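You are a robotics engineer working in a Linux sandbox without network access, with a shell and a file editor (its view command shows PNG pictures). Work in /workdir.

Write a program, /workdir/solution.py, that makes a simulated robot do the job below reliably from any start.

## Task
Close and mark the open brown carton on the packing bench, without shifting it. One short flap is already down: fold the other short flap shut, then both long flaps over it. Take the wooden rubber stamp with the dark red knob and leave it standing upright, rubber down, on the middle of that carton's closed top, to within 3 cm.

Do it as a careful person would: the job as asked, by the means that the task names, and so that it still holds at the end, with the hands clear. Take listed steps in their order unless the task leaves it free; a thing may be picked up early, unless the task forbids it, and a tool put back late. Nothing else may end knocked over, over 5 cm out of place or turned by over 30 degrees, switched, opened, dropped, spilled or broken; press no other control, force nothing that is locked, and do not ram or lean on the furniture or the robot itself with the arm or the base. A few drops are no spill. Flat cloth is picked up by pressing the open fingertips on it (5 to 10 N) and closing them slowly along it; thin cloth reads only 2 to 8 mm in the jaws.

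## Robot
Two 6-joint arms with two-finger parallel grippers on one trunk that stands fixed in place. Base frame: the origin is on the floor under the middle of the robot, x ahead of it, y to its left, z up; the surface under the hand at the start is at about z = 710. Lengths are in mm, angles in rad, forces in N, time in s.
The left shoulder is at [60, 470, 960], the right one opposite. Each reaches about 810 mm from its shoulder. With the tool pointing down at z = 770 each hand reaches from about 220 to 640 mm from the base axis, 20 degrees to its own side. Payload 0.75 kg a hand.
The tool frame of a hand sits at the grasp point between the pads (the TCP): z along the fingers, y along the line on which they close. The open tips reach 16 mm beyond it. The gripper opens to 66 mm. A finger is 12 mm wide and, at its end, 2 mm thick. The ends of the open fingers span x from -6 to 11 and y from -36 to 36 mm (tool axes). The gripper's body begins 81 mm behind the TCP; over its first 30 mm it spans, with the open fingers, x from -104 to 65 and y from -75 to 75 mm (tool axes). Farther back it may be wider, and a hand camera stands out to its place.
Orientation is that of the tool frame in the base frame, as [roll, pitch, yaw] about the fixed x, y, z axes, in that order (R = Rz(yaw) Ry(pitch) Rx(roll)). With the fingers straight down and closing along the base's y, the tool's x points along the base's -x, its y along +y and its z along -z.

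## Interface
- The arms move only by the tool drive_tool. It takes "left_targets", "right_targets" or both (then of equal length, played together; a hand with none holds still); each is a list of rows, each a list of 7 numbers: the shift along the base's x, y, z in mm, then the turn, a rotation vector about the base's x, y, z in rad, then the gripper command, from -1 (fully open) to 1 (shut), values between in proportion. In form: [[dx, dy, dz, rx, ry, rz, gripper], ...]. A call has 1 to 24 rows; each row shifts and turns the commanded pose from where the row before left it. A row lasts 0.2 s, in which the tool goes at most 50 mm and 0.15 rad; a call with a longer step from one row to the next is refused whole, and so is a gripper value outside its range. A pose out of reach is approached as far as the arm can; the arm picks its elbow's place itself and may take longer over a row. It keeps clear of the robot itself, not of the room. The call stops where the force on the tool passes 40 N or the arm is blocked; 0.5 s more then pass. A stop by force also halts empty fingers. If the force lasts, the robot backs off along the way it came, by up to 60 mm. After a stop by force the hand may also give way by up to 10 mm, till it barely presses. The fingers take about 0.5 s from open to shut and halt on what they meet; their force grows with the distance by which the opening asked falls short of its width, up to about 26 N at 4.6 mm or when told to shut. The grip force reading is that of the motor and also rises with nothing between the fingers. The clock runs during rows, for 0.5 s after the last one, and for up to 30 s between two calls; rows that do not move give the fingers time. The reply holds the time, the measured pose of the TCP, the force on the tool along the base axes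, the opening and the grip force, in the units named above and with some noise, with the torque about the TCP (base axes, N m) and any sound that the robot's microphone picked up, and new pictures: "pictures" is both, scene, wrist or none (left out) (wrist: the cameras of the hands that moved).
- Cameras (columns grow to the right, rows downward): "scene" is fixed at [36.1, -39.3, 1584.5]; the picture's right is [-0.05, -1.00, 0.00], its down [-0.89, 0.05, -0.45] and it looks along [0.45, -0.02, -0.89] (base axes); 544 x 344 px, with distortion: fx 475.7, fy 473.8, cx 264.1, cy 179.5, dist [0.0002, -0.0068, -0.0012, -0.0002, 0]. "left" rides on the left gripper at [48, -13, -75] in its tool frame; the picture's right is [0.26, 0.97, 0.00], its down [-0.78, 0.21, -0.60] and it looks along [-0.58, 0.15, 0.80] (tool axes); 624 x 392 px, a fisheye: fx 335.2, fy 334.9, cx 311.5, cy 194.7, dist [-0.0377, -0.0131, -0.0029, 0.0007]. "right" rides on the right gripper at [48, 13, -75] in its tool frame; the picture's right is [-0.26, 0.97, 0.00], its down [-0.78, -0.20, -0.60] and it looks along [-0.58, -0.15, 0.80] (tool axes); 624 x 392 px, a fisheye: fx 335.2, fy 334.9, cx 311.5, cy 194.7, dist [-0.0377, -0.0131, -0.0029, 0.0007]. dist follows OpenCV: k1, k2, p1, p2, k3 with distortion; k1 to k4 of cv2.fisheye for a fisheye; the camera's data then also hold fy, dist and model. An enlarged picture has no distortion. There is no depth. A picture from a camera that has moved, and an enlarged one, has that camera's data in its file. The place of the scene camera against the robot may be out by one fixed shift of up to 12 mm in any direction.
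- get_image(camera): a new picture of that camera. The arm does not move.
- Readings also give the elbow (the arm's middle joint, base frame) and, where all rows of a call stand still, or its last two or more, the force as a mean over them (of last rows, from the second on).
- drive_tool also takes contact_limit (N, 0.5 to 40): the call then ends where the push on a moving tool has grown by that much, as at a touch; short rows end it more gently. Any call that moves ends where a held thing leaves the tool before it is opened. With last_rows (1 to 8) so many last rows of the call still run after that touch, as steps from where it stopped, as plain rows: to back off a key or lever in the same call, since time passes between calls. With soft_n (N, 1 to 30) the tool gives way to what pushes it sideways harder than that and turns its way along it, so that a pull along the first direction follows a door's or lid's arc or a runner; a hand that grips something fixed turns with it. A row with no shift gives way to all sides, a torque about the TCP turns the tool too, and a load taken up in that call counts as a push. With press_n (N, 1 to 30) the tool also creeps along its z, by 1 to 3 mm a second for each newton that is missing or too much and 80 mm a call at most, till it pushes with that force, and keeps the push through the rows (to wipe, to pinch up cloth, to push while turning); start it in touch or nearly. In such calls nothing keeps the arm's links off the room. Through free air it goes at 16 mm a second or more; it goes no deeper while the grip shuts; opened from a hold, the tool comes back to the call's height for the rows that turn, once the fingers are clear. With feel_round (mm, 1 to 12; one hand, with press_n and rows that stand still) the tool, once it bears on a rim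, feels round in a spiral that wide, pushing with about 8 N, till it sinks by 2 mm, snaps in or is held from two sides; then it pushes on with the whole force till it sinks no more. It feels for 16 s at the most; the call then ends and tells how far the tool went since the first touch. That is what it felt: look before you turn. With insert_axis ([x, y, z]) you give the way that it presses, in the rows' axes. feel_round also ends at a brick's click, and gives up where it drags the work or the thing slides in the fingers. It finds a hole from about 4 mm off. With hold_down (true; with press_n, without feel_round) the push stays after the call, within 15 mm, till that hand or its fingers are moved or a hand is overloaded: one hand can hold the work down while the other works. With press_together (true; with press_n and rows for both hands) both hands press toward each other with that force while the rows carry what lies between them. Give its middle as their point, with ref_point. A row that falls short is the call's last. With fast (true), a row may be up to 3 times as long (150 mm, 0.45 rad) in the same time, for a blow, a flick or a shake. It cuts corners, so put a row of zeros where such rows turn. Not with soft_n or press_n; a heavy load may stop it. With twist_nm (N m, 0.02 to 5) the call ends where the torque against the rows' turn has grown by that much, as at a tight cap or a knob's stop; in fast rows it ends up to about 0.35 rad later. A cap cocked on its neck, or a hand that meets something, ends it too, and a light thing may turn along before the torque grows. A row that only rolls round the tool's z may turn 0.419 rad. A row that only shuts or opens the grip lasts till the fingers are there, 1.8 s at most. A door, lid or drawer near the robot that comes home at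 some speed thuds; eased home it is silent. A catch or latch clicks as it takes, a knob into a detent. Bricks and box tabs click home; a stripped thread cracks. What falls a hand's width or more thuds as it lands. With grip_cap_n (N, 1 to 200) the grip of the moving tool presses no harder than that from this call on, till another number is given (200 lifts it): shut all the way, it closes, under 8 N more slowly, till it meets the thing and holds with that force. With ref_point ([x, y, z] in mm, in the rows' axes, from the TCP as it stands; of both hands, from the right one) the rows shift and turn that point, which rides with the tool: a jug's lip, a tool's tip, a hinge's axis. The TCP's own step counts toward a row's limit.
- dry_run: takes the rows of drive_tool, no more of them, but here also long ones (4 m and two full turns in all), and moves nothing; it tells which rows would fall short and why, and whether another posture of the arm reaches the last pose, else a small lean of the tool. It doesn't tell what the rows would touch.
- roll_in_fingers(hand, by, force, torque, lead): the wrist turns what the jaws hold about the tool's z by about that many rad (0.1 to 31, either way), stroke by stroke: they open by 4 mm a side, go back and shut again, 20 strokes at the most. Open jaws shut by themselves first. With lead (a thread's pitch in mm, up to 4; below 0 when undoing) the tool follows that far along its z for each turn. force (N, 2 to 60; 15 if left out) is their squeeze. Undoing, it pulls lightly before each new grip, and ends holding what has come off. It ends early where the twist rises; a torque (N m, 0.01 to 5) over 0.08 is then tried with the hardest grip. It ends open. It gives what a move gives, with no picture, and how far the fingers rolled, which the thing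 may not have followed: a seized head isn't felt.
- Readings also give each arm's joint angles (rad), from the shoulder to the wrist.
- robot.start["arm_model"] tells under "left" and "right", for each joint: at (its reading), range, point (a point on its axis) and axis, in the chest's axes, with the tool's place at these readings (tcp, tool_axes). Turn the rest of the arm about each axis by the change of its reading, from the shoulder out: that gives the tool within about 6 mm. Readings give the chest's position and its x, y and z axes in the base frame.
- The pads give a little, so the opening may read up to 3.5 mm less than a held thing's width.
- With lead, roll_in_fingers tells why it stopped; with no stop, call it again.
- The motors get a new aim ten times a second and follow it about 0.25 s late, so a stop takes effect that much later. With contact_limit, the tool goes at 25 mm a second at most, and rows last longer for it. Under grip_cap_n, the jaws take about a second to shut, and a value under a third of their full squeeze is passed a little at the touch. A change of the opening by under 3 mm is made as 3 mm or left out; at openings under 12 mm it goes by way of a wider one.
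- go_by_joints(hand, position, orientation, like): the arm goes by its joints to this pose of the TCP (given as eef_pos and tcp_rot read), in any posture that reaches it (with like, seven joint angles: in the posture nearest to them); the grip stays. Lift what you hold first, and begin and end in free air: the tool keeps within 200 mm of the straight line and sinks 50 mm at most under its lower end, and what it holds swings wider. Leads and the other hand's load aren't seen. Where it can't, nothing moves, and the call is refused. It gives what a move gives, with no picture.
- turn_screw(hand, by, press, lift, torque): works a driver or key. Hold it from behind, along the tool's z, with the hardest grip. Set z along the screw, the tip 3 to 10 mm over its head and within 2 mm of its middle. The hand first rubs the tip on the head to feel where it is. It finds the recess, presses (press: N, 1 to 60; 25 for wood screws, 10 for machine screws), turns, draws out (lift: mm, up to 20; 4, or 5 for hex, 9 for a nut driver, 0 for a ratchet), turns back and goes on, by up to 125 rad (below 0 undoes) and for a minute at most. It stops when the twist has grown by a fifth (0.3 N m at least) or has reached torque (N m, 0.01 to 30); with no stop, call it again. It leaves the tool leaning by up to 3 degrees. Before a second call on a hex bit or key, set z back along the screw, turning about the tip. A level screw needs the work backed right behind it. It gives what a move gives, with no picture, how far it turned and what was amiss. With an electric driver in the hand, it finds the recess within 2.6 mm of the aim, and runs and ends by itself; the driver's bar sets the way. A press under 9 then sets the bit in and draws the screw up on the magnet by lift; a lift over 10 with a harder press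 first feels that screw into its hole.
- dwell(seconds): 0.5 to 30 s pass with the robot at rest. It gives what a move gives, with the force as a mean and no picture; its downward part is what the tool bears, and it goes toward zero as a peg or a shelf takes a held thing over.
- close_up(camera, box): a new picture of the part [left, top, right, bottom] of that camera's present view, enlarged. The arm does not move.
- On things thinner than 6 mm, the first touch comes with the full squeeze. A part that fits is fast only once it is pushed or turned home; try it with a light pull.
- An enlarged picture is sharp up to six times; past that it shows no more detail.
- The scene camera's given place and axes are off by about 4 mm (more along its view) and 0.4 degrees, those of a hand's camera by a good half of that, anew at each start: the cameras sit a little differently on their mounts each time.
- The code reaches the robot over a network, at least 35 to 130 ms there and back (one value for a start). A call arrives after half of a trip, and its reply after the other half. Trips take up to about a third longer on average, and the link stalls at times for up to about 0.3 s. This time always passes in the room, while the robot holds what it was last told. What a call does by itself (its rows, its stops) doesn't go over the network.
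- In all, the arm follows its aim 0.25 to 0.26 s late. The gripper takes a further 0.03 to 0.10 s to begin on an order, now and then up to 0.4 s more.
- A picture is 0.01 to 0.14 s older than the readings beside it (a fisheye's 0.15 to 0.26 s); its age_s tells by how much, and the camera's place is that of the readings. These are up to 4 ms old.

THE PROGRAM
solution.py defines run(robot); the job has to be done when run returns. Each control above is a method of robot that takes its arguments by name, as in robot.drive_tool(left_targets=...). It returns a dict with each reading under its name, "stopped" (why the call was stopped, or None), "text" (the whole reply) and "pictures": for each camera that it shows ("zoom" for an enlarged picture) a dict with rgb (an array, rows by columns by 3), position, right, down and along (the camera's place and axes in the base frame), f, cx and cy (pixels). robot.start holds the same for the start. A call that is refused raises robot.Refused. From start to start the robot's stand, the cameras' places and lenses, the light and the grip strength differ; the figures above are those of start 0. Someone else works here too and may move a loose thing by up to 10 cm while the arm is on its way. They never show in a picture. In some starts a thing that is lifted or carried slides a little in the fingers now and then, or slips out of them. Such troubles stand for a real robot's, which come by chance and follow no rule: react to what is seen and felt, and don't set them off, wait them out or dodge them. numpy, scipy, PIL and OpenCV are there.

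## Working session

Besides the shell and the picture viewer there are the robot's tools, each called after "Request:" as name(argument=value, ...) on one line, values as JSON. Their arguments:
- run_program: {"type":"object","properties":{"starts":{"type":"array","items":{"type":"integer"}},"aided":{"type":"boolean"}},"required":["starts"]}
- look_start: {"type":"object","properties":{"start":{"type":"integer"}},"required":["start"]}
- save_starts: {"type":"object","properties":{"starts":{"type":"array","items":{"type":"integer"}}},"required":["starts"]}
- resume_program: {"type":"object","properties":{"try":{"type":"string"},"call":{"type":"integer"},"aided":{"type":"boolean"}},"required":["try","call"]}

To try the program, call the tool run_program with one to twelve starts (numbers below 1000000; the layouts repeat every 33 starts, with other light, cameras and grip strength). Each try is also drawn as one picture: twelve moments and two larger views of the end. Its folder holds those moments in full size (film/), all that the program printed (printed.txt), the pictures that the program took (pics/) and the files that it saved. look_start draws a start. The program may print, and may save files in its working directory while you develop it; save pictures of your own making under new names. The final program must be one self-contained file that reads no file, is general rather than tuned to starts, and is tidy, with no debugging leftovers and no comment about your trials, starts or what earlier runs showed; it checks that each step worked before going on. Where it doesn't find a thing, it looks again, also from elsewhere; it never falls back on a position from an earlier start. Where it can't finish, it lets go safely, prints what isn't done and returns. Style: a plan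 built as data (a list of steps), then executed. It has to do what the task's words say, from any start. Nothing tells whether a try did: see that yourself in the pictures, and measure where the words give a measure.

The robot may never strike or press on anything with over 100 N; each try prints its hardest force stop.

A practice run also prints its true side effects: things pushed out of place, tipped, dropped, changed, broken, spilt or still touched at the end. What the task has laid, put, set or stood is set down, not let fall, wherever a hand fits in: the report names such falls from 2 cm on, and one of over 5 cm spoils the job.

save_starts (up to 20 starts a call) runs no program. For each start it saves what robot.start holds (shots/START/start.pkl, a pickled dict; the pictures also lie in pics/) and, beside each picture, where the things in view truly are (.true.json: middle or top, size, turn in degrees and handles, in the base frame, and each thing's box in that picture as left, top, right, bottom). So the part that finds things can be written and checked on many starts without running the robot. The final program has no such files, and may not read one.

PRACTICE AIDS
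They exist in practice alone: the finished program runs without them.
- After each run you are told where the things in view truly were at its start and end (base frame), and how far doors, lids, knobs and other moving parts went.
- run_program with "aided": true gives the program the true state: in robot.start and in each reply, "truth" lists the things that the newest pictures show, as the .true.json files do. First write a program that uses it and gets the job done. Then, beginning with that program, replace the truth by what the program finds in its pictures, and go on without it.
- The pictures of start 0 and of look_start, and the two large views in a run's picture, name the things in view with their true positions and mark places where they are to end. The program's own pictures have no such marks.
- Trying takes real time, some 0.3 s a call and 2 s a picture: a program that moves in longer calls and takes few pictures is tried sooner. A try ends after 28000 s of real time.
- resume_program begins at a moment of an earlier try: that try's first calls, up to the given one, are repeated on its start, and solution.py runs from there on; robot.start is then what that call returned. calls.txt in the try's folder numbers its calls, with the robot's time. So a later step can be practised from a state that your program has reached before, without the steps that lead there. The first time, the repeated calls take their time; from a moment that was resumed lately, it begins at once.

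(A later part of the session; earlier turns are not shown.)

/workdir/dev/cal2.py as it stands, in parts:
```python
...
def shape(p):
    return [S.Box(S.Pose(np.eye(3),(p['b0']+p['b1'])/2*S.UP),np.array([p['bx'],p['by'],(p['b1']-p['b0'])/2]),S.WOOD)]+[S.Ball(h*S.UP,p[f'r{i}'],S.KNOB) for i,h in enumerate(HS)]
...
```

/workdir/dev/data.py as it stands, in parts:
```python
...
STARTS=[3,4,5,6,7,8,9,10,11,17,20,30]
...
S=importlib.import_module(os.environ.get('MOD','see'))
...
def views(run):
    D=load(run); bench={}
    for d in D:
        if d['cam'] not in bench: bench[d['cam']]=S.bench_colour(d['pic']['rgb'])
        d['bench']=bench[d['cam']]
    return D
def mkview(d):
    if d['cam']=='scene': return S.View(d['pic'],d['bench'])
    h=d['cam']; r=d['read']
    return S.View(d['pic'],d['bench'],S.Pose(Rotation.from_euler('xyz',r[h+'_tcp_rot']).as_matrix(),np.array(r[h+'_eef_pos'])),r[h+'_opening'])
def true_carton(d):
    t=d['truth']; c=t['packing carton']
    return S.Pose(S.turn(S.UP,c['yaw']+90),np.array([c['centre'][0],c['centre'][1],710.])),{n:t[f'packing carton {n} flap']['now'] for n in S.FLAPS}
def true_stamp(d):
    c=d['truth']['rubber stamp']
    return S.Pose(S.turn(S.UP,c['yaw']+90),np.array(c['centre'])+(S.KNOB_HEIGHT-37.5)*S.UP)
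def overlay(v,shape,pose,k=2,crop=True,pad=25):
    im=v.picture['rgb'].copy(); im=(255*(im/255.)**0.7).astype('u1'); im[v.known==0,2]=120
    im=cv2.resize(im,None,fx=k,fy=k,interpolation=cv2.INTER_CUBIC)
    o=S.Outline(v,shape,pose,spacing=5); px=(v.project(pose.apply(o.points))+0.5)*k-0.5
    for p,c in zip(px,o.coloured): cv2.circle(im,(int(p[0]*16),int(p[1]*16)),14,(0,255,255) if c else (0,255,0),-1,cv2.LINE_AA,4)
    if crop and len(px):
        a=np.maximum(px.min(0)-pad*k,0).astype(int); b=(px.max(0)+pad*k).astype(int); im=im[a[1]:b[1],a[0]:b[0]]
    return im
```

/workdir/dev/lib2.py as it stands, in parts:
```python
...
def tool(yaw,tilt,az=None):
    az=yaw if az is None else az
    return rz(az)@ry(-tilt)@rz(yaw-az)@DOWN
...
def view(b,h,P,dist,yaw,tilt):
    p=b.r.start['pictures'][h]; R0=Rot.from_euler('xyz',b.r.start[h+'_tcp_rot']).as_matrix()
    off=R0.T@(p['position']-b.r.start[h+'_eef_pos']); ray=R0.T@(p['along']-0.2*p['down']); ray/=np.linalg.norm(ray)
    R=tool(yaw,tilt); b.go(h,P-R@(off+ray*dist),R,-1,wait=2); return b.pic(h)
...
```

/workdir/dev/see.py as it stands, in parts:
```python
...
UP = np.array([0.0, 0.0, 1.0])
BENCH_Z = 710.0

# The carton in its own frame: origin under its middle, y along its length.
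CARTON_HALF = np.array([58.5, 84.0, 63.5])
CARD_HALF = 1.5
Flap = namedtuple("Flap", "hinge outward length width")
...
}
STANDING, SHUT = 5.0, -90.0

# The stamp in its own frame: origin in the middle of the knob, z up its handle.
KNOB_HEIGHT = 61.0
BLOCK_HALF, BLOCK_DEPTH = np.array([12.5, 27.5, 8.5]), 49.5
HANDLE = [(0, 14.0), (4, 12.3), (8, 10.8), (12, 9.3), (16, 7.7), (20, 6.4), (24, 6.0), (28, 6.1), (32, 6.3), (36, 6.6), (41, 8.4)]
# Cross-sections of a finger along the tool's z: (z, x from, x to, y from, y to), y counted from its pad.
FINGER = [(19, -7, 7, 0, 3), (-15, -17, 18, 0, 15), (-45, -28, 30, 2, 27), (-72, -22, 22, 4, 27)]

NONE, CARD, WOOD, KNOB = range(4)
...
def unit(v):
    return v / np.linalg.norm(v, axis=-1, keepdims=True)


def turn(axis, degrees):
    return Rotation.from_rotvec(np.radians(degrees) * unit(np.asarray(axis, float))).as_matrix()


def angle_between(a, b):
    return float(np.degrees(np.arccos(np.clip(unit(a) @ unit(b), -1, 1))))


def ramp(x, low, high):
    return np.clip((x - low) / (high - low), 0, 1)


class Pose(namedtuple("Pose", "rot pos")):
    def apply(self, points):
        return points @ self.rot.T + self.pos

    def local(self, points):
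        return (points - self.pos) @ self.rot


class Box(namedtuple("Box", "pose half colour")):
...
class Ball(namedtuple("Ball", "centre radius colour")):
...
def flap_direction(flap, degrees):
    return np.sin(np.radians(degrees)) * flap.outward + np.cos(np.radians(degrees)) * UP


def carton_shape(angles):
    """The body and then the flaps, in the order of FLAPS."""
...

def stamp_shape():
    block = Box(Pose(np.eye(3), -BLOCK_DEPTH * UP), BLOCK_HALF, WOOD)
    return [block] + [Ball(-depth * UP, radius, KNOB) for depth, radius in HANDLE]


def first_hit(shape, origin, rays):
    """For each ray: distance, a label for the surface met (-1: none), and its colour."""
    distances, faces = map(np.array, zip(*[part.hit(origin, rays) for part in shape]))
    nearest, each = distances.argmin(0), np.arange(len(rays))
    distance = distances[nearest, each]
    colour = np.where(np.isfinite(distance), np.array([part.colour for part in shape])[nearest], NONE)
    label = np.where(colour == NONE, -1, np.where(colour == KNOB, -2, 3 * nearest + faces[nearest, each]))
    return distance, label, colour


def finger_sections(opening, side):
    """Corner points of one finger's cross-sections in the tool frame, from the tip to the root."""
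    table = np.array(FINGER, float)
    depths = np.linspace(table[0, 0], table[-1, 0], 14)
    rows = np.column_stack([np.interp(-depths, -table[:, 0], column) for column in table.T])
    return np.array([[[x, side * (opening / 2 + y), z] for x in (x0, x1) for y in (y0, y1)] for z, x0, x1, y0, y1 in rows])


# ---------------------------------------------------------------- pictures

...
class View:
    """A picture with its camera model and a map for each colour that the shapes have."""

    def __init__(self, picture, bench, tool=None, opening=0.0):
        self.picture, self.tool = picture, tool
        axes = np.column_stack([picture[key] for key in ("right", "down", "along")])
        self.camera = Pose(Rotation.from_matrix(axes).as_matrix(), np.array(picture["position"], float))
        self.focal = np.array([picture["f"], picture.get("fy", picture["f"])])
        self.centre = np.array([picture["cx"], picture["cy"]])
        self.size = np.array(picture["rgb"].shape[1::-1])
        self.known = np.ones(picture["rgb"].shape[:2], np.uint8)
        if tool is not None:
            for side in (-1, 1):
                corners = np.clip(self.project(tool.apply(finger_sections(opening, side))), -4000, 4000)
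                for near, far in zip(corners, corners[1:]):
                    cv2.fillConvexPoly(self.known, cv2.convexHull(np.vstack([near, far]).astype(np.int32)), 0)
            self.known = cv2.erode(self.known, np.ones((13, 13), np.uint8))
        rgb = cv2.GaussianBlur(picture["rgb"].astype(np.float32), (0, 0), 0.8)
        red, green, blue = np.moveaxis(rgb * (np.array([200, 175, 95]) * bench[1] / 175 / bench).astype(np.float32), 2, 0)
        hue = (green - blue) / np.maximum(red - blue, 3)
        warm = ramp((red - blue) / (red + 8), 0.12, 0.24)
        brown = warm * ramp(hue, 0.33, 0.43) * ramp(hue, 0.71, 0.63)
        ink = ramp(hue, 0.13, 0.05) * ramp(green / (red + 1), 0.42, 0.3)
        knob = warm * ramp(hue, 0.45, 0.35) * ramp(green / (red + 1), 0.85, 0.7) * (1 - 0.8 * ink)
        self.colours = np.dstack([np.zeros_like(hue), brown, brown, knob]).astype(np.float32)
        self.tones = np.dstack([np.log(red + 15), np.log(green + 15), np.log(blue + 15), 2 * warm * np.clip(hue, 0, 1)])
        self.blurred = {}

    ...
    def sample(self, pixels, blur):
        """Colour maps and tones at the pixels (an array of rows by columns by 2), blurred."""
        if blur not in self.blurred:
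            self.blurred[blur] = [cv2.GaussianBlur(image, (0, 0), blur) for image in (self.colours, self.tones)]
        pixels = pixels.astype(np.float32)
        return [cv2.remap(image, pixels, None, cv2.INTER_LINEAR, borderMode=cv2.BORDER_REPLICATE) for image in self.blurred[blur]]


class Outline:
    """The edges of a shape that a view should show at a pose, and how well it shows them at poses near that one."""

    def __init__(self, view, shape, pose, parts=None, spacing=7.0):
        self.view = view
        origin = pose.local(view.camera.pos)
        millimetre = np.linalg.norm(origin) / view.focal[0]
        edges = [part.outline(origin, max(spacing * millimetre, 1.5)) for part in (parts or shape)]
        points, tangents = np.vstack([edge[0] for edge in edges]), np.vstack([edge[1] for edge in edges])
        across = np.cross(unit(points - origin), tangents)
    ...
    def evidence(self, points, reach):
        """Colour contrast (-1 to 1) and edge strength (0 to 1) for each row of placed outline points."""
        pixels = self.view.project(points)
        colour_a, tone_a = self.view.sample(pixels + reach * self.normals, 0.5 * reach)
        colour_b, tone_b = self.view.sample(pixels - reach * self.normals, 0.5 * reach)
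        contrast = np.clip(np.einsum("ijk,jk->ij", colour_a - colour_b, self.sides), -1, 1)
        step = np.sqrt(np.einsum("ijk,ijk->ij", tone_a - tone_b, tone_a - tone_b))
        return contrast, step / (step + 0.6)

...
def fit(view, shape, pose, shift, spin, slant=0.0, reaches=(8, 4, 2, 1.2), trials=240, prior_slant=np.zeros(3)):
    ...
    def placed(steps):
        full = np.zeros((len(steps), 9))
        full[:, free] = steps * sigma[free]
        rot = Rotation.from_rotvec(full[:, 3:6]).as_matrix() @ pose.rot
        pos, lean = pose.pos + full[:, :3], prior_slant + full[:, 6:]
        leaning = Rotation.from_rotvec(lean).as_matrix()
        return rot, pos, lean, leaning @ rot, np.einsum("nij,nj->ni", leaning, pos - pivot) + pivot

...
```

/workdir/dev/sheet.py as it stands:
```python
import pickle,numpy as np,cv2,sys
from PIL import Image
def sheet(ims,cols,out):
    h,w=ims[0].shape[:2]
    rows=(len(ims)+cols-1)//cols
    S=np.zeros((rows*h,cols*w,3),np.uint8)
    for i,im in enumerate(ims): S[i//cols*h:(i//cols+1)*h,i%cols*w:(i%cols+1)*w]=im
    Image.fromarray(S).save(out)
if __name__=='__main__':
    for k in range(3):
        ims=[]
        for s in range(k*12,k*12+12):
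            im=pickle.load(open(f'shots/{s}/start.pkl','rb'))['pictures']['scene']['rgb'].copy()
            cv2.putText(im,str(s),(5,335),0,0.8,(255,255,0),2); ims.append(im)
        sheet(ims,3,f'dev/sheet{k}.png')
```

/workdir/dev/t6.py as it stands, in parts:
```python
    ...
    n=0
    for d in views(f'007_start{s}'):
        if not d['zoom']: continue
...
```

View /workdir/dev/v.png

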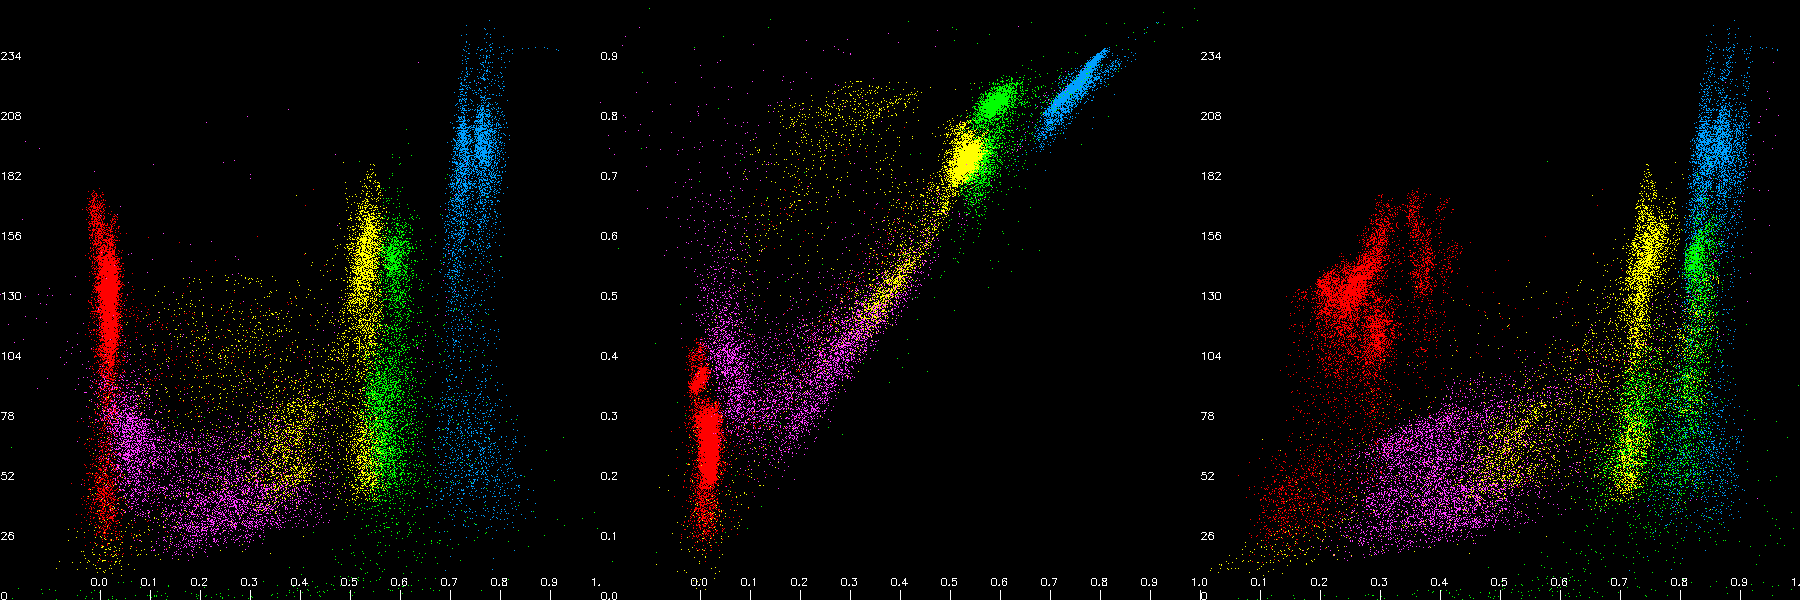

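```bash
cd /workdir/dev && python3 - <<'E'
s=open('see.py').read()
head=s[:s.index("# ---------------------------------------------------------------- pictures")]
open('p1.py','w').write(head)
E
cat > p2.py <<'E'
# ---------------------------------------------------------------- pictures

def bench_colour(rgb):
    """The lit bench top's colour in a picture, by which that camera's brightness and cast are taken out."""
    pixels = cv2.GaussianBlur(rgb.astype(np.float32), (0, 0), 1.0).reshape(-1, 3)
    red, green, blue = pixels.T
    wood = (green > 1.2 * blue) & (red > 0.9 * green) & (red < 1.45 * green) & (green > 30) & (red < 248)
    if wood.sum() < 500:
        return BENCH_RGB
    return np.median(pixels[wood & (green >= np.median(green[wood]))], axis=0)


class View:
    """A picture with its camera model and a map for each colour that the shapes have."""

    def __init__(self, picture, bench, tool=None, opening=0.0):
        self.picture, self.on_hand = picture, tool is not None
        axes = np.column_stack([picture[key] for key in ("right", "down", "along")])
        self.camera = Pose(Rotation.from_matrix(axes).as_matrix(), np.array(picture["position"], float))
        self.pivot = tool.pos if self.on_hand else self.camera.pos
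        self.focal = np.array([picture["f"], picture.get("fy", picture["f"])])
        self.centre = np.array([picture["cx"], picture["cy"]])
        self.size = np.array(picture["rgb"].shape[1::-1])
        self.unhidden = np.ones(picture["rgb"].shape[:2], np.uint8)
        if self.on_hand:
            for side in (-1, 1):
                corners = np.clip(self.project(tool.apply(finger_sections(opening, side))), -4000, 4000)
                for near, far in zip(corners, corners[1:]):
                    cv2.fillConvexPoly(self.unhidden, cv2.convexHull(np.vstack([near, far]).astype(np.int32)), 0)
            self.unhidden = cv2.erode(self.unhidden, np.ones((7, 7), np.uint8))
        rgb = cv2.GaussianBlur(picture["rgb"].astype(np.float32), (0, 0), 0.8) * (BENCH_RGB / bench).astype(np.float32)
        red, green, blue = np.moveaxis(rgb, 2, 0)
        hue, paleness = (green - blue) / np.maximum(red - blue, 3), green / (red + 1)
        warm = ramp((red - blue) / (red + 8), 0.12, 0.24)
        card = warm * ramp(hue, 0.40, 0.50) * ramp(hue, 0.70, 0.63)
        wood = warm * ramp(paleness, 0.42, 0.62) * ramp(hue, 0.68, 0.58)
        knob = warm * ramp(red, 115, 85) * ramp(paleness, 0.18, 0.30) * ramp(paleness, 0.68, 0.52) * ramp(hue, 0.55, 0.45)
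        self.colours = np.dstack([np.zeros_like(hue), card, wood, knob])
        self.tones = np.dstack([np.log(rgb + 15), 2 * warm * np.clip(hue, 0, 1)])
        self.blurred = {}

    def project(self, points):
        x, y, z = np.moveaxis(self.camera.local(points), -1, 0)
        radius = np.hypot(x, y) + 1e-9
        k = self.picture.get("dist")
        if self.picture.get("model") == "fisheye":
            angle = np.minimum(np.arctan2(radius, z), 1.5)
            spread = angle * np.polyval([k[3], k[2], k[1], k[0], 1], angle * angle)
        else:
            spread = np.minimum(radius / np.maximum(z, 1e-3), 1.5)
            if k is not None:
                spread = spread * np.polyval([k[4], k[1], k[0], 1], spread * spread)
        return np.stack([x, y], -1) * (spread / radius)[..., None] * self.focal + self.centre

    def scale(self, point):
        """Pixels per millimetre at a point."""
        return self.focal[0] / np.linalg.norm(point - self.camera.pos)

    def in_line(self, point, height):
        """The point at another height that looks the same from the camera."""
        sight = point - self.camera.pos
        return self.camera.pos + sight * (height - self.camera.pos[2]) / sight[2]

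    def shows(self, pixels):
        inside = np.all((pixels >= 3) & (pixels < self.size - 3), axis=-1)
        column, row = np.moveaxis(np.clip(pixels, 0, self.size - 1).astype(int), -1, 0)
        return inside & (self.unhidden[row, column] > 0)

    def sample(self, pixels, blur):
        """Colour maps and tones at the pixels (an array of rows by columns by 2), blurred."""
        if blur not in self.blurred:
            self.blurred[blur] = [cv2.GaussianBlur(image, (0, 0), blur) for image in (self.colours, self.tones)]
        pixels = pixels.astype(np.float32)
        return [cv2.remap(image, pixels, None, cv2.INTER_LINEAR, borderMode=cv2.BORDER_REPLICATE) for image in self.blurred[blur]]

    def patches(self, colour, radius, height, count):
        """Places within reach, at that height, where a patch of that colour and radius shows; the clearest first."""
        pitch = radius / 6
        xs, ys = (np.arange(low, high, pitch) for low, high in WORK_AREA)
        grid = np.stack(np.meshgrid(xs, ys, [height], indexing="ij"), -1)[:, :, 0]
        pixels = self.project(grid)
        plan = self.sample(pixels, 0.8)[0][..., colour] * self.shows(pixels)
        strength = cv2.GaussianBlur(plan, (0, 0), 3.5) - 0.5 * cv2.GaussianBlur(plan, (0, 0), 9)
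        peak = (strength == cv2.dilate(strength, np.ones((13, 13), np.uint8))) & (strength > 0.15)
        return grid[peak][np.argsort(-strength[peak])[:count]]


class Outline:
    """The edges of a shape that a view should show at a pose, and how well it shows them at poses near that one."""

    def __init__(self, view, shape, pose, parts=None):
        self.view, self.scale = view, view.scale(pose.pos)
        origin = pose.local(view.camera.pos)
        edges = [part.outline(origin, max(6.0 / self.scale, 1.5)) for part in (parts or shape)]
        points, tangents = np.vstack([edge[0] for edge in edges]), np.vstack([edge[1] for edge in edges])
        visible = first_hit(shape, origin, unit(points - origin))[0] > np.linalg.norm(points - origin, axis=1) - 1.0
        points, across = points[visible], unit(np.cross(points - origin, tangents)[visible] + 1e-9)

        def beside(sign):
            _, label, colour = first_hit(shape, origin, unit(points + 0.25 * sign * across - origin))
            past_a_slit = first_hit(shape, origin, unit(points + 6.0 * sign * across - origin))[2]
            return label, np.where(colour == NONE, past_a_slit, colour)

        (label_a, colour_a), (label_b, colour_b) = beside(1), beside(-1)
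        pixels = view.project(pose.apply(points))
        keep = (label_a != label_b) & view.shows(pixels)
        self.share = keep.sum() / max((label_a != label_b).sum(), 1)
        self.points = points[keep]
        self.normals = unit(view.project(pose.apply(points + 0.25 * across))[keep] - pixels[keep] + 1e-9)
        self.sides = (np.eye(4)[colour_a[keep]] - np.eye(4)[colour_b[keep]]).astype(np.float32)
        self.coloured = self.sides.any(1)
        self.usable = len(self.points) >= 12

    def evidence(self, points, tolerance):
        """Colour contrast (-1 to 1) and edge strength (0 to 1) for each row of placed points; tolerance in mm."""
        pixels = self.view.project(points)
        reach = 2 ** (np.round(2 * np.log2(np.clip(tolerance * self.scale, 1.4, 22))) / 2)
        colour_a, tone_a = self.view.sample(pixels + reach * self.normals, 0.5 * reach)
        colour_b, tone_b = self.view.sample(pixels - reach * self.normals, 0.5 * reach)
        contrast = np.clip(np.einsum("ijk,jk->ij", colour_a - colour_b, self.sides), -1, 1)
        step = np.sqrt(np.einsum("ijk,ijk->ij", tone_a - tone_b, tone_a - tone_b))
        return contrast, step / (step + 0.6)

    def score(self, points, tolerance):
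        contrast, edge = self.evidence(points, tolerance)
        return (contrast + edge).mean(1)


# pose: where the hand has to be sent; seen: the same as the slanting hand's camera has it; match: 0 to 1;
# share: how much of the outline is in view.
Fit = namedtuple("Fit", "pose seen score match share")


def fit(view, shape, pose, shift, spin, tolerances):
    """Refine a shape's pose in a view. shift (mm) and spin (degrees about the base axes) tell how far it may be out.

    A hand is turned some degrees away from its reading; that slant is found along with the pose.
    """
    slant = HAND_SLANT if view.on_hand else 0.0
    sigma = np.concatenate([np.ones(3) * shift, np.radians(np.ones(3) * spin), np.radians(np.ones(3) * slant)])
    rng = np.random.default_rng(0)

    def placed(steps):
        steps = steps * sigma
        rot, pos = Rotation.from_rotvec(steps[:, 3:6]).as_matrix() @ pose.rot, pose.pos + steps[:, :3]
        leaning = Rotation.from_rotvec(steps[:, 6:]).as_matrix()
        return Pose(rot, pos), Pose(leaning @ rot, np.einsum("nij,nj->ni", leaning, pos - view.pivot) + view.pivot)

    def single(step):
        return [Pose(batch.rot[0], batch.pos[0]) for batch in placed(step[None])]

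    mean, spread, trials = np.zeros(9), np.eye(9), 1200
    for tolerance in tolerances:
        outline = Outline(view, shape, single(mean)[1])
        if not outline.usable:
            return Fit(pose, pose, 0.0, 0.0, outline.share)
        for _ in range(6):
            steps = rng.multivariate_normal(mean, spread, trials)
            seen = placed(steps)[1]
            points = outline.points @ seen.rot.transpose(0, 2, 1) + seen.pos[:, None]
            best = steps[np.argsort(0.002 * (steps ** 2).sum(1) - outline.score(points, tolerance))[:30]]
            spread = 0.8 * (best - mean).T @ (best - mean) / len(best) + 0.2 * spread
            mean, trials = best.mean(0), 300
        spread = 2.0 * spread
    found, seen = single(mean)
    outline = Outline(view, shape, seen)
    if outline.coloured.sum() < 6:
        return Fit(pose, pose, 0.0, 0.0, outline.share)
    contrast, edge = (row[0] for row in outline.evidence(seen.apply(outline.points)[None], 1.5 * tolerances[-1]))
    return Fit(found, seen, float((contrast + edge).mean()), float(contrast[outline.coloured].mean()), outline.share)


def likeliest(view, shape, seeds, span, tolerance, count):
    """Slide each seed pose over the bench by up to span; the poses that suit the view best."""
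    steps = np.arange(-span, span + 0.1, 0.7 * tolerance)
    offsets = np.stack(np.meshgrid(steps, steps, [0.0]), -1).reshape(-1, 3)
    ranked = []
    for seed in seeds:
        outline = Outline(view, shape, seed)
        if outline.usable and outline.share > 0.4:
            scores = outline.score(seed.apply(outline.points) + offsets[:, None], tolerance)
            ranked.append((scores.max(), Pose(seed.rot, seed.pos + offsets[scores.argmax()])))
    return [pose for _, pose in sorted(ranked, key=lambda entry: -entry[0])[:count]]


def best_of(fits):
    return max(fits, key=lambda found: found.score, default=None)


def fit_carton(view, angles, pose):
    return fit(view, carton_shape(angles), pose, 10, [0, 0, 2], (8, 4, 2, 1))


def search_carton(view, angles, place):
    """The carton's best fit near a place, however it is turned."""
    seeds = [Pose(turn(UP, yaw), np.array([place[0], place[1], BENCH_Z])) for yaw in range(0, 360, 12)]
    return best_of(fit_carton(view, angles, pose) for pose in likeliest(view, carton_shape(angles), seeds, 60, 9, 3))


def read_flap(view, angles, seen, name):
    """The score that the view gives to each angle of one flap."""
    scores = []
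    for angle in FLAP_ANGLES:
        outline = Outline(view, carton_shape({**angles, name: angle}), seen)
        scores.append(outline.score(seen.apply(outline.points)[None], 2)[0] if outline.usable else 0.0)
    return np.array(scores)


def fit_stamp(view, pose, shift=6.0, spin=(2, 2, 6)):
    return fit(view, STAMP, pose, shift, spin, (3, 1.5, 0.8, 0.5))


def search_stamp(view, knob, floors):
    """The stamp's best fit with its knob in line with a place: standing or lying, on any of the floors."""
    seeds = []
    for floor in floors:
        for rest, height, yaws in STAMP_RESTS:
            seeds += [Pose(turn(UP, yaw) @ rest, view.in_line(knob, floor + height)) for yaw in yaws]
    return best_of(fit_stamp(view, pose, 5, (5, 5, 8)) for pose in likeliest(view, STAMP, seeds, 8.5, 3, 4))
E
python3 - <<'E'
s=open('/workdir/dev/p1.py').read()
s=s.replace("BENCH_Z = 710.0\n","""BENCH_Z = 710.0
BENCH_RGB = np.array([200.0, 175.0, 95.0])
WORK_AREA = ((120.0, 720.0), (-660.0, 660.0))
HAND_SLANT = 3.5
""")
s=s.replace("STANDING, SHUT = 5.0, -90.0","STANDING, SHUT = 5.0, -90.0\nFLAP_ANGLES = np.array([-90, -80, -70, -60, -50, -40, -30, -20, -12, -4, 5, 13, 21, 30, 40, 50, 60.0])")
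i=s.index("def stamp_shape"); j=s.index("def first_hit")
s=s[:i]+'''STAMP = [Box(Pose(np.eye(3), -BLOCK_DEPTH * UP), BLOCK_HALF, WOOD)] + [Ball(-depth * UP, radius, KNOB) for depth, radius in HANDLE]

# How the stamp can rest (standing, on its broad side, on one end): turn, height of the knob, yaws that look different.
STAMP_RESTS = [
    (np.eye(3), KNOB_HEIGHT, range(0, 180, 20)),
    (turn([0, 1, 0], 88), 14.0, range(0, 360, 15)),
    (turn([1, 0, 0], 108), 14.0, range(0, 360, 15)),
]


'''+s[j:]
s=s.replace("FINGER = [(19, -7, 7, 0, 3), (-15, -17, 18, 0, 15), (-45, -28, 30, 2, 27), (-72, -22, 22, 4, 27)]","FINGER = [(18, -6, 7, 0, 3), (-15, -17, 18, 0, 15), (-45, -28, 30, 2, 27), (-72, -22, 22, 4, 27)]")
open('/workdir/dev/p1.py','w').write(s)
d=open('/workdir/dev/data.py').read()
d=d.replace("v.known","v.unhidden").replace("S.Outline(v,shape,pose,spacing=5)","S.Outline(v,shape,pose)")
open('/workdir/dev/data.py','w').write(d)
E
cat p1.py p2.py > see.py
cat > t7.py <<'E'
from data import *
import time
def yaw(p): return np.degrees(np.arctan2(p.rot[1,0],p.rot[0,0]))
for s in STARTS:
    D=[d for d in views(f'007_start{s}') if d['tag']=='open']
    d=D[0]; v=mkview(d); P,A=true_carton(d); K=true_stamp(d); t=time.time()
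    c=v.patches(S.CARD,70,830,3); k=v.patches(S.KNOB,14,780,4)
    out=[]
    for x in c:
        f=S.search_carton(v,A,x)
        if f: out.append('%s>%s y%.0f %.2f %.2f'%((x-P.pos)[:2].round(),(f.pose.pos-P.pos).round(),yaw(f.pose),f.score,f.match))
    print(s,'carton',*out,'%.1fs'%(time.time()-t))
    print('   knob',*[(x-K.pos)[:2].round() for x in k]); t=time.time()
    z=mkview(D[2]); 
    for x in z.patches(S.KNOB,14,780,2):
        f=S.search_stamp(z,x,[717])
        if f: print('   zoom',(f.pose.pos-K.pos).round(),'tilt %.0f yaw %.0f %.2f %.2f'%(S.angle_between(f.pose.rot[:,2],S.UP),yaw(f.pose),f.score,f.match),'%.1fs'%(time.time()-t))
E
python3 t7.py
```

```text
3 carton [-20.  52.]>[  3.   5. -12.] y-0 0.71 0.71 1.1s
   knob [6. 3.] [ 20. 197.]
   zoom [ 5.  3. -4.] tilt 1 yaw -180 1.03 0.69 0.7s
4 carton [50. 22.]>[13. -0. -5.] y-0 0.69 0.77 0.9s
   knob [13. -1.]
   zoom [11. -2. -3.] tilt 1 yaw -0 0.99 0.67 0.6s
5 carton [ 50. -10.]>[ 13.  -7. -20.] y0 0.66 0.78 [ 295. -220.]>[ 407. -265.   31.] y67 0.52 0.26 [295. -33.]>[305.   2.   8.] y92 0.26 0.06 2.2s
   knob [3. 0.] [-41.   5.] [-41.  56.] [10. 54.]
   zoom [ 10.  -9. -16.] tilt 1 yaw 0 1.00 0.70 0.6s
   zoom [  2.  27. -52.] tilt 108 yaw -175 0.59 0.25 1.3s
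6 carton [ 27. -30.]>[  4.   7. -10.] y-0 0.71 0.77 [ 295. -193.]>[ 413. -259.   31.] y64 0.58 0.28 [295.  -7.]>[335.  27.  16.] y-83 0.23 0.05 2.1s
   knob [ 3. 10.]
   zoom [ 1.  5. -6.] tilt 1 yaw 0 1.00 0.68 0.6s
7 carton [ 38. -37.]>[  4.  -6. -11.] y-1 0.67 0.77 0.9s
   knob [ 3. -3.]
   zoom [-0. -7. -7.] tilt 1 yaw -1 0.98 0.66 0.6s
8 carton [-20.  37.]>[ 9. -5. -6.] y-0 0.72 0.68 1.0s
   knob [10. -7.] [ 20. 182.] [111. 215.] [111. 264.]
   zoom [10. -6. -1.] tilt 1 yaw 0 1.11 0.77 0.6s
9 carton [ 27. -42.]>[  2.   2. -11.] y-0 0.74 0.75 0.9s
   knob [3. 1.] [ 13. 216.] [ 15. 183.]
   zoom [-2.  2.  4.] tilt 1 yaw -0 1.02 0.68 0.6s
10 carton [50. 45.]>[ 7. 12. -7.] y-1 0.67 0.77 [ 295. -223.]>[ 340. -238.   -7.] y87 0.35 0.01 [295. -37.]>[317. -92.   5.] y-0 0.33 0.06 2.5s
   knob [6. 8.] [ 59. 204.] [ 64. 176.]
   zoom [3. 9. 6.] tilt 1 yaw -180 1.17 0.69 0.6s
11 carton [-8. 37.]>[ 0. -2. -9.] y-0 0.76 0.74 0.9s
   knob [ 1. -5.] [ 20. 191.] [104. 233.] [ 92. 205.]
   zoom [ 1. -3.  0.] tilt 0 yaw -180 1.26 0.89 0.7s
17 carton [ 38. -33.]>[ 5.  2. -4.] y0 0.70 0.77 [295. -22.]>[312. -43.  -7.] y-180 0.24 0.01 1.5s
   knob [8. 0.] [-36.  61.] [-34. -28.]
   zoom [ 3. -0.  2.] tilt 1 yaw -180 1.00 0.66 0.6s
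20 carton [-32.  48.]>[-17.   4. -25.] y0 0.71 0.70 0.7s
   knob [-11.  -2.] [ -4. 194.] [-32.  44.] [-27. -49.]
   zoom [-11.  -2.   3.] tilt 0 yaw 1 1.20 0.77 0.6s
30 carton [-32.  48.]>[ -1.  13. -23.] y-1 0.74 0.76 0.7s
   knob [ 3. 12.] [ 22. 198.] [45. 21.] [ 48. -16.]
   zoom [ 1. 13. -6.] tilt 1 yaw 179 1.02 0.66 0.6s
```

```bash
cd /workdir/dev && cat > t8.py <<'E'
from data import *
import time,collections
R=collections.defaultdict(list)
for s in STARTS:
    n=0
    for d in views(f'007_start{s}'):
        if d['tag'] not in('open','short','front','shut','end'): continue
        if d['cam']=='scene' and not d['zoom']:
            v=mkview(d); P,A=true_carton(d); R['patch'].append(np.abs(v.patches(S.CARD,95,830,1)[0]-P.pos)[:2].max()); continue
        if d['tag']=='open' and d['zoom'] and d['cam']=='scene':
            n+=1
            if n==2: continue
        v=mkview(d); P,A=true_carton(d); A={k:(5. if a>-40 else -90.) for k,a in A.items()}
        f=S.fit_carton(v,A,P); key=('scene' if d['cam']=='scene' else 'wrist')+str(d['zoom'])
        R[key+' match'].append(f.match)
        for nm in A:
            sc=S.read_flap(v,A,f.seen,nm); a=S.FLAP_ANGLES[sc.argmax()]
            m=sc[0]-sc[2:].max()
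            R[key+' '+nm+' %d'%A[nm]].append(m)
            if abs(a-A[nm])>12: print(s,key,d['tag'],nm,A[nm],'->',a,'%.3f'%m)
for k in sorted(R): print(k,np.percentile(R[k],[0,10,50,90,100]).round(3).tolist())
E
python3 t8.py
```

```text
3 sceneTrue open back 5.0 -> -80.0 -0.007
3 wristFalse short right -90.0 -> -60.0 -0.001
3 wristTrue short right -90.0 -> -60.0 -0.001
3 sceneTrue short back 5.0 -> -80.0 0.001
3 wristFalse short left -90.0 -> -60.0 -0.011
3 wristTrue short left -90.0 -> -60.0 -0.013
3 wristFalse front left -90.0 -> 21.0 -0.009
3 wristTrue front left -90.0 -> 21.0 -0.008
3 wristFalse shut left -90.0 -> 21.0 -0.010
3 wristFalse end right -90.0 -> 21.0 -0.021
4 wristFalse short right -90.0 -> -50.0 -0.006
4 wristFalse short left -90.0 -> -70.0 -0.007
4 wristTrue short left -90.0 -> -70.0 -0.005
4 wristFalse front left -90.0 -> 13.0 -0.011
4 wristTrue front left -90.0 -> 13.0 -0.006
4 wristFalse shut left -90.0 -> 13.0 -0.011
4 wristTrue shut left -90.0 -> 13.0 -0.000
4 sceneTrue shut front -90.0 -> -60.0 -0.092
4 wristFalse end right -90.0 -> 21.0 -0.005
4 sceneTrue end front -90.0 -> -60.0 -0.080
5 wristFalse short right -90.0 -> -60.0 -0.007
5 wristTrue short right -90.0 -> -60.0 -0.005
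5 wristFalse short left -90.0 -> -60.0 -0.009
5 wristTrue short left -90.0 -> -60.0 -0.011
5 wristTrue front left -90.0 -> 21.0 -0.001
5 wristFalse shut left -90.0 -> 21.0 -0.006
5 sceneTrue shut front -90.0 -> -40.0 -0.074
5 wristFalse end right -90.0 -> 21.0 -0.008
5 wristTrue end right -90.0 -> 21.0 -0.006
5 sceneTrue end front -90.0 -> -40.0 -0.071
6 wristFalse open right 5.0 -> -60.0 -0.029
6 wristTrue open right 5.0 -> -60.0 -0.033
6 wristFalse short right -90.0 -> -60.0 -0.001
6 wristFalse short left -90.0 -> -60.0 -0.015
6 wristTrue short left -90.0 -> -60.0 -0.018
6 wristFalse front left -90.0 -> 21.0 -0.012
6 wristTrue front left -90.0 -> 21.0 -0.011
6 wristFalse shut left -90.0 -> 21.0 -0.010
6 sceneTrue shut front -90.0 -> -60.0 -0.080
6 wristFalse end right -90.0 -> 21.0 -0.006
6 wristTrue end right -90.0 -> 21.0 -0.004
6 sceneTrue end front -90.0 -> -60.0 -0.069
7 wristFalse short right -90.0 -> -60.0 -0.005
7 wristTrue short right -90.0 -> -60.0 -0.004
7 wristFalse short left -90.0 -> -70.0 -0.005
7 wristTrue short left -90.0 -> -60.0 -0.005
7 wristFalse front left -90.0 -> 13.0 -0.003
7 wristFalse shut left -90.0 -> 21.0 -0.012
7 sceneTrue shut front -90.0 -> -70.0 -0.060
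7 wristFalse end right -90.0 -> 21.0 -0.006
7 wristTrue end right -90.0 -> 21.0 -0.005
7 sceneTrue end front -90.0 -> -70.0 -0.059
8 wristFalse open right 5.0 -> -60.0 -0.037
8 wristFalse short right -90.0 -> -60.0 -0.004
8 wristTrue short right -90.0 -> -60.0 -0.002
8 wristFalse short left -90.0 -> -70.0 -0.011
8 wristTrue short left -90.0 -> -60.0 -0.016
8 wristFalse front left -90.0 -> 13.0 -0.002
8 wristTrue front left -90.0 -> 13.0 -0.000
8 wristFalse shut left -90.0 -> 21.0 -0.003
8 wristTrue shut left -90.0 -> 21.0 -0.001
8 wristFalse end right -90.0 -> 21.0 -0.003
8 wristTrue end right -90.0 -> 21.0 -0.005
9 sceneTrue open front 5.0 -> -80.0 0.011
9 wristFalse short right -90.0 -> -60.0 -0.008
9 wristTrue short right -90.0 -> -60.0 -0.006
9 sceneTrue short front 5.0 -> -80.0 0.002
9 wristFalse short left -90.0 -> -70.0 -0.018
9 wristTrue short left -90.0 -> -70.0 -0.015
9 wristFalse front left -90.0 -> 13.0 -0.000
9 wristTrue front left -90.0 -> 13.0 -0.003
9 wristTrue shut left -90.0 -> 21.0 -0.005
10 wristFalse short right -90.0 -> -50.0 -0.005
10 wristTrue short right -90.0 -> -60.0 -0.002
10 sceneTrue short right -90.0 -> -70.0 -0.001
10 wristFalse short left -90.0 -> -70.0 -0.009
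10 wristTrue short left -90.0 -> -70.0 -0.006
10 wristFalse front left -90.0 -> 13.0 -0.003
10 wristTrue front left -90.0 -> 13.0 -0.003
10 wristFalse shut left -90.0 -> 13.0 -0.010
10 wristTrue shut left -90.0 -> 13.0 -0.002
10 sceneTrue shut front -90.0 -> -70.0 -0.004
10 wristTrue end right -90.0 -> 30.0 -0.002
10 sceneTrue end front -90.0 -> -70.0 -0.024
11 sceneTrue open right 5.0 -> -80.0 -0.013
11 wristFalse open right 5.0 -> -60.0 -0.036
11 wristTrue open right 5.0 -> -60.0 -0.038
11 wristFalse short right -90.0 -> -60.0 -0.004
11 wristTrue short right -90.0 -> -60.0 -0.004
11 wristFalse short left -90.0 -> 21.0 -0.015
11 wristTrue short left -90.0 -> -60.0 -0.016
11 wristTrue front left -90.0 -> -60.0 -0.001
11 wristFalse shut left -90.0 -> 21.0 -0.025
11 wristTrue shut left -90.0 -> 21.0 -0.003
11 wristFalse end right -90.0 -> 21.0 -0.001
17 wristFalse short right -90.0 -> -60.0 -0.004
17 wristTrue short right -90.0 -> -60.0 -0.001
17 wristFalse short left -90.0 -> -60.0 -0.010
17 wristTrue short left -90.0 -> -60.0 -0.010
17 wristFalse front left -90.0 -> 13.0 -0.001
17 wristFalse shut left -90.0 -> 21.0 -0.015
17 wristTrue shut left -90.0 -> 21.0 -0.001
17 sceneTrue shut front -90.0 -> -70.0 -0.071
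17 wristFalse end right -90.0 -> 21.0 -0.006
17 wristTrue end right -90.0 -> 21.0 -0.020
17 sceneTrue end front -90.0 -> -60.0 -0.076
20 wristFalse short right -90.0 -> -60.0 -0.004
20 wristTrue short right -90.0 -> -60.0 -0.001
20 wristFalse short left -90.0 -> -70.0 -0.015
20 wristTrue short left -90.0 -> -60.0 -0.013
20 wristFalse front left -90.0 -> 13.0 -0.009
20 wristTrue front left -90.0 -> 13.0 -0.003
20 wristFalse shut left -90.0 -> 21.0 -0.009
20 wristFalse end right -90.0 -> 21.0 -0.003
20 wristTrue end right -90.0 -> 21.0 -0.011
20 wristTrue end front -90.0 -> -60.0 -0.006
30 wristFalse open right 5.0 -> -60.0 -0.033
30 wristFalse short right -90.0 -> -60.0 -0.003
30 wristTrue short right -90.0 -> -60.0 -0.004
30 wristFalse short left -90.0 -> -70.0 -0.008
30 wristTrue short left -90.0 -> -70.0 -0.011
30 wristFalse front left -90.0 -> 13.0 -0.011
30 wristTrue front left -90.0 -> 13.0 -0.010
30 wristFalse shut left -90.0 -> 13.0 -0.009
30 sceneTrue shut back -90.0 -> -70.0 -0.052
30 wristFalse end right -90.0 -> 21.0 -0.008
patch [1.0, 5.0, 16.0, 31.8, 36.667]
sceneTrue back -90 [-0.058, -0.044, 0.056, 0.091, 0.097]
sceneTrue back 5 [-0.155, -0.145, -0.102, -0.037, 0.001]
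sceneTrue front -90 [-0.092, -0.078, -0.04, 0.079, 0.099]
sceneTrue front 5 [-0.166, -0.158, -0.063, -0.044, 0.011]
sceneTrue left -90 [0.001, 0.01, 0.035, 0.067, 0.07]
sceneTrue match [0.6, 0.667, 0.769, 0.815, 0.831]
sceneTrue right -90 [-0.006, 0.016, 0.04, 0.066, 0.077]
sceneTrue right 5 [-0.078, -0.065, -0.05, -0.017, -0.013]
wristFalse back -90 [0.081, 0.083, 0.096, 0.11, 0.113]
wristFalse back 5 [-0.147, -0.134, -0.098, -0.073, -0.053]
wristFalse front -90 [0.01, 0.022, 0.033, 0.042, 0.05]
wristFalse front 5 [-0.103, -0.093, -0.07, -0.05, -0.045]
wristFalse left -90 [-0.025, -0.012, 0.009, 0.041, 0.059]
wristFalse match [0.549, 0.618, 0.704, 0.762, 0.801]
wristFalse right -90 [-0.021, -0.006, 0.033, 0.067, 0.075]
wristFalse right 5 [-0.05, -0.046, -0.037, -0.033, -0.029]
wristTrue back -90 [0.079, 0.087, 0.109, 0.125, 0.126]
wristTrue back 5 [-0.183, -0.161, -0.122, -0.098, -0.068]
wristTrue front -90 [-0.006, 0.016, 0.042, 0.05, 0.054]
wristTrue front 5 [-0.115, -0.102, -0.08, -0.061, -0.048]
wristTrue left -90 [-0.018, -0.011, 0.014, 0.054, 0.067]
wristTrue match [0.618, 0.679, 0.764, 0.817, 0.849]
wristTrue right -90 [-0.02, -0.005, 0.033, 0.078, 0.085]
wristTrue right 5 [-0.049, -0.048, -0.039, -0.034, -0.033]
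```

```bash
cd /workdir/dev && cat > t9.py <<'E'
from data import *
import time,collections
ANG=np.arange(-72,61,3.)
def rims(view,angles,seen,name):
    flap=S.FLAPS[name]; along=np.cross(S.UP,flap.outward); origin=seen.local(view.camera.pos); out=[]
    t=np.linspace(0,1,14)[:,None]; sc=view.scale(seen.pos)
    for a in ANG:
        d=S.flap_direction(flap,a); shape=S.carton_shape({**angles,name:a})
        tip=flap.hinge+d*flap.length
        edges=[(tip+along*flap.width*(t-.5)*.9,along)]+[(flap.hinge+s*along*flap.width/2+d*flap.length*(.3+.7*t),d) for s in(-1,1)]
        vals=[]
        for pts,tan in edges:
            px=view.project(seen.apply(pts))
            vis=(S.first_hit(shape,origin,S.unit(pts-origin))[0]>np.linalg.norm(pts-origin,axis=1)-12)&view.shows(px)
            n=view.project(seen.apply(pts+tan))-px; ln=np.linalg.norm(n,axis=1); n=S.unit(n[:,::-1]*[1,-1])
            if vis.sum()<6 or ln.mean()<.3*sc: vals.append(np.nan); continue
            offs=np.arange(-3.5,3.6,.5)*sc
            ton=view.sample(px[vis][:,None]+offs[None,:,None]*n[vis][:,None],0.7)[1]
            step=np.linalg.norm(ton[:,4:]-ton[:,:-4],axis=-1).max(1)
            vals.append(np.median(step))
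        out.append(vals)
    return np.array(out)
if __name__=='__main__':
  R=collections.defaultdict(list)
  for s in STARTS:
    n=0; W=collections.defaultdict(list)
    for d in views(f'007_start{s}'):
        if d['tag'] not in('open','short','front','shut','end') or not d['zoom']: continue
        if d['tag']=='open' and d['zoom'] and d['cam']=='scene':
            n+=1
            if n==2: continue
        v=mkview(d); P,A=true_carton(d); A={k:(5. if a>-40 else -90.) for k,a in A.items()}
        f=S.fit_carton(v,A,P); key=('scene' if d['cam']=='scene' else 'wrist')
        for nm in A:
            if nm in('left','right') and A['front']<0: continue
            r=rims(v,A,f.seen,nm); m=np.where(np.isnan(r),9,r).min(1); 
            W[d['tag'],nm,A[nm]].append((key,m))
            m=np.where(np.isnan(r[:,0]),0,m)
            R[key+' '+nm+' %d'%A[nm]].append(m.max())
    for (tag,nm,a),L in W.items():
        sc=[m for k,m in L if k=='scene']
        for k,m in L:
            if k=='wrist' and sc:
                b=np.minimum(m,sc[0]); b[b>8]=0; R['both '+nm+' %d'%a].append(b.max())
  for k in sorted(R): print(k,np.percentile(R[k],[0,10,50,90,100]).round(2).tolist())
E
python3 t9.py
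```

```text
both back -90 [0.04, 0.05, 0.07, 0.17, 0.32]
both back 5 [0.22, 0.36, 0.45, 0.51, 0.64]
both front -90 [0.03, 0.04, 0.06, 0.12, 0.45]
both front 5 [0.28, 0.51, 0.65, 0.81, 0.93]
both left -90 [0.04, 0.05, 0.06, 0.09, 0.16]
both right -90 [0.05, 0.06, 0.08, 0.12, 0.16]
both right 5 [0.24, 0.32, 0.68, 0.85, 0.9]
scene back -90 [0.37, 0.4, 0.49, 0.91, 0.94]
scene back 5 [0.26, 0.48, 0.78, 1.86, 2.12]
scene front -90 [0.21, 0.28, 0.39, 0.44, 0.51]
scene front 5 [0.33, 0.57, 0.8, 1.15, 1.99]
scene left -90 [0.34, 0.35, 0.41, 0.52, 0.85]
scene right -90 [0.24, 0.58, 0.72, 1.03, 1.05]
scene right 5 [0.28, 0.33, 0.69, 1.44, 1.5]
wrist back -90 [0.19, 0.27, 0.32, 0.36, 0.38]
wrist back 5 [0.46, 0.55, 0.75, 0.91, 1.07]
wrist front -90 [0.06, 0.49, 0.64, 0.77, 0.86]
wrist front 5 [0.48, 0.6, 0.76, 1.15, 1.43]
wrist left -90 [0.11, 0.15, 0.34, 0.42, 0.48]
wrist right -90 [0.32, 0.34, 0.45, 0.73, 0.81]
wrist right 5 [0.84, 0.87, 0.96, 1.08, 1.1]
```

```bash
cd /workdir/dev && cat > t10.py <<'E'
from data import *
import time,collections
ANG=np.array([-90,-70,-55,-40,-25,-10,5,20,40,60.])
def region(view,angles,seen,name):
    flap=S.FLAPS[name]; along=np.cross(S.UP,flap.outward); origin=seen.local(view.camera.pos)
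    g=np.stack(np.meshgrid(np.arange(-90,90,3.),np.arange(-62,56,3.),np.arange(0,62,3.)),-1).reshape(-1,3)
    g=g[(abs(g[:,0])<flap.width/2)&(np.hypot(g[:,1],g[:,2])<flap.length+4)]
    pts=flap.hinge+g@np.array([along,flap.outward,S.UP]); px=view.project(seen.apply(pts))
    idx=np.unique(np.round(px/(3*view.scale(seen.pos))),axis=0,return_index=True)[1]; idx=idx[view.shows(px[idx])]
    col,ton=[x[0] for x in view.sample(px[idx][None],1.0)]; card=col[:,S.CARD]; br=ton[:,0]; rays=S.unit(pts[idx]-origin)
    out=[]
    for a in ANG:
        lab=S.first_hit(S.carton_shape({**angles,name:a}),origin,rays)[1]; c=np.zeros(len(lab))
        for l in np.unique(lab):
            m=lab==l
            c[m]=card[m] if l==-1 else K0 if l==2 else np.minimum(1,1-card[m]+abs(br[m]-np.median(br[m]))/K1)
        out.append(c.sum()*9/flap.width/flap.length)
    return np.array(out)
if __name__=='__main__':
  V=[]
  for s in STARTS:
    n=0
    for d in views(f'007_start{s}'):
        if d['tag'] not in('open','short','front','shut','end') or not d['zoom']: continue
        if d['tag']=='open' and d['zoom'] and d['cam']=='scene':
            n+=1
            if n==2: continue
        v=mkview(d); P,A=true_carton(d); A={k:(5. if a>-40 else -90.) for k,a in A.items()}
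        f=S.fit_carton(v,A,P); key=('scene' if d['cam']=='scene' else 'wrist'); v.blurred={}; V.append((s,d['tag'],key,v,A,f))
  for K0,K1 in((.5,.8),(.35,1.2)):
    R=collections.defaultdict(list); W=collections.defaultdict(list)
    for s,tag,key,v,A,f in V:
        for nm in A:
            if nm in('left','right') and A['front']<0: continue
            c=region(v,A,f.seen,nm); R[key+' '+nm+' %d'%A[nm]].append(c[0]-c[1:].min()); W[s,tag,nm,A[nm]].append((key,c))
    for (s,tag,nm,a),L in W.items():
        sc=[m for k,m in L if k=='scene']
        for k,m in L:
            if k=='wrist' and sc: c=m+sc[0]; R['both '+nm+' %d'%a].append(c[0]-c[1:].min())
    print(K0,K1)
    for k in sorted(R): print(k,np.percentile(R[k],[0,10,50,90,100]).round(2).tolist())
E
python3 t10.py
```

```text
0.5 0.8
both back -90 [-0.08, -0.06, -0.04, -0.01, 0.02]
both back 5 [1.28, 1.34, 1.66, 1.92, 1.99]
both front -90 [-0.11, -0.1, -0.08, -0.06, -0.01]
both front 5 [0.51, 0.59, 0.83, 1.3, 1.4]
both left -90 [-0.19, -0.17, -0.14, -0.04, 0.02]
both right -90 [-0.18, -0.17, -0.15, -0.12, -0.11]
both right 5 [0.11, 0.14, 0.35, 0.63, 0.67]
scene back -90 [-0.05, -0.03, 0.01, 0.04, 0.05]
scene back 5 [0.25, 0.31, 0.72, 0.81, 0.83]
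scene front -90 [-0.03, -0.03, -0.0, 0.02, 0.02]
scene front 5 [0.27, 0.3, 0.46, 0.95, 1.04]
scene left -90 [-0.06, -0.06, -0.03, -0.02, 0.01]
scene right -90 [-0.05, -0.04, -0.02, -0.01, -0.0]
scene right 5 [0.02, 0.06, 0.2, 0.51, 0.54]
wrist back -90 [-0.04, -0.04, -0.03, -0.01, 0.02]
wrist back 5 [0.86, 0.94, 1.03, 1.15, 1.17]
wrist front -90 [-0.08, -0.07, 0.1, 0.17, 0.2]
wrist front 5 [0.17, 0.24, 0.4, 0.5, 0.54]
wrist left -90 [-0.13, -0.13, -0.11, 0.04, 0.1]
wrist right -90 [-0.16, -0.15, -0.12, -0.09, -0.07]
wrist right 5 [0.06, 0.08, 0.13, 0.18, 0.22]
0.35 1.2
both back -90 [-0.07, -0.05, -0.02, -0.01, -0.0]
both back 5 [1.29, 1.41, 1.73, 1.96, 2.02]
both front -90 [-0.11, -0.1, -0.08, -0.06, -0.02]
both front 5 [0.5, 0.57, 0.79, 1.36, 1.53]
both left -90 [-0.14, -0.12, -0.09, -0.03, 0.01]
both right -90 [-0.17, -0.15, -0.12, -0.09, -0.07]
both right 5 [0.28, 0.29, 0.51, 0.78, 0.81]
scene back -90 [-0.04, -0.02, 0.01, 0.05, 0.06]
scene back 5 [0.3, 0.34, 0.73, 0.83, 0.83]
scene front -90 [-0.03, -0.03, -0.0, 0.02, 0.04]
scene front 5 [0.29, 0.31, 0.45, 1.04, 1.16]
scene left -90 [-0.04, -0.04, -0.03, -0.01, 0.01]
scene right -90 [-0.03, -0.02, -0.01, -0.0, -0.0]
scene right 5 [0.09, 0.12, 0.3, 0.61, 0.62]
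wrist back -90 [-0.04, -0.04, -0.02, -0.01, 0.01]
wrist back 5 [0.91, 0.95, 1.05, 1.16, 1.19]
wrist front -90 [-0.08, -0.07, 0.05, 0.11, 0.14]
wrist front 5 [0.16, 0.23, 0.4, 0.45, 0.46]
wrist left -90 [-0.1, -0.09, -0.08, 0.02, 0.05]
wrist right -90 [-0.14, -0.11, -0.09, -0.07, -0.05]
wrist right 5 [0.12, 0.14, 0.18, 0.23, 0.26]
```

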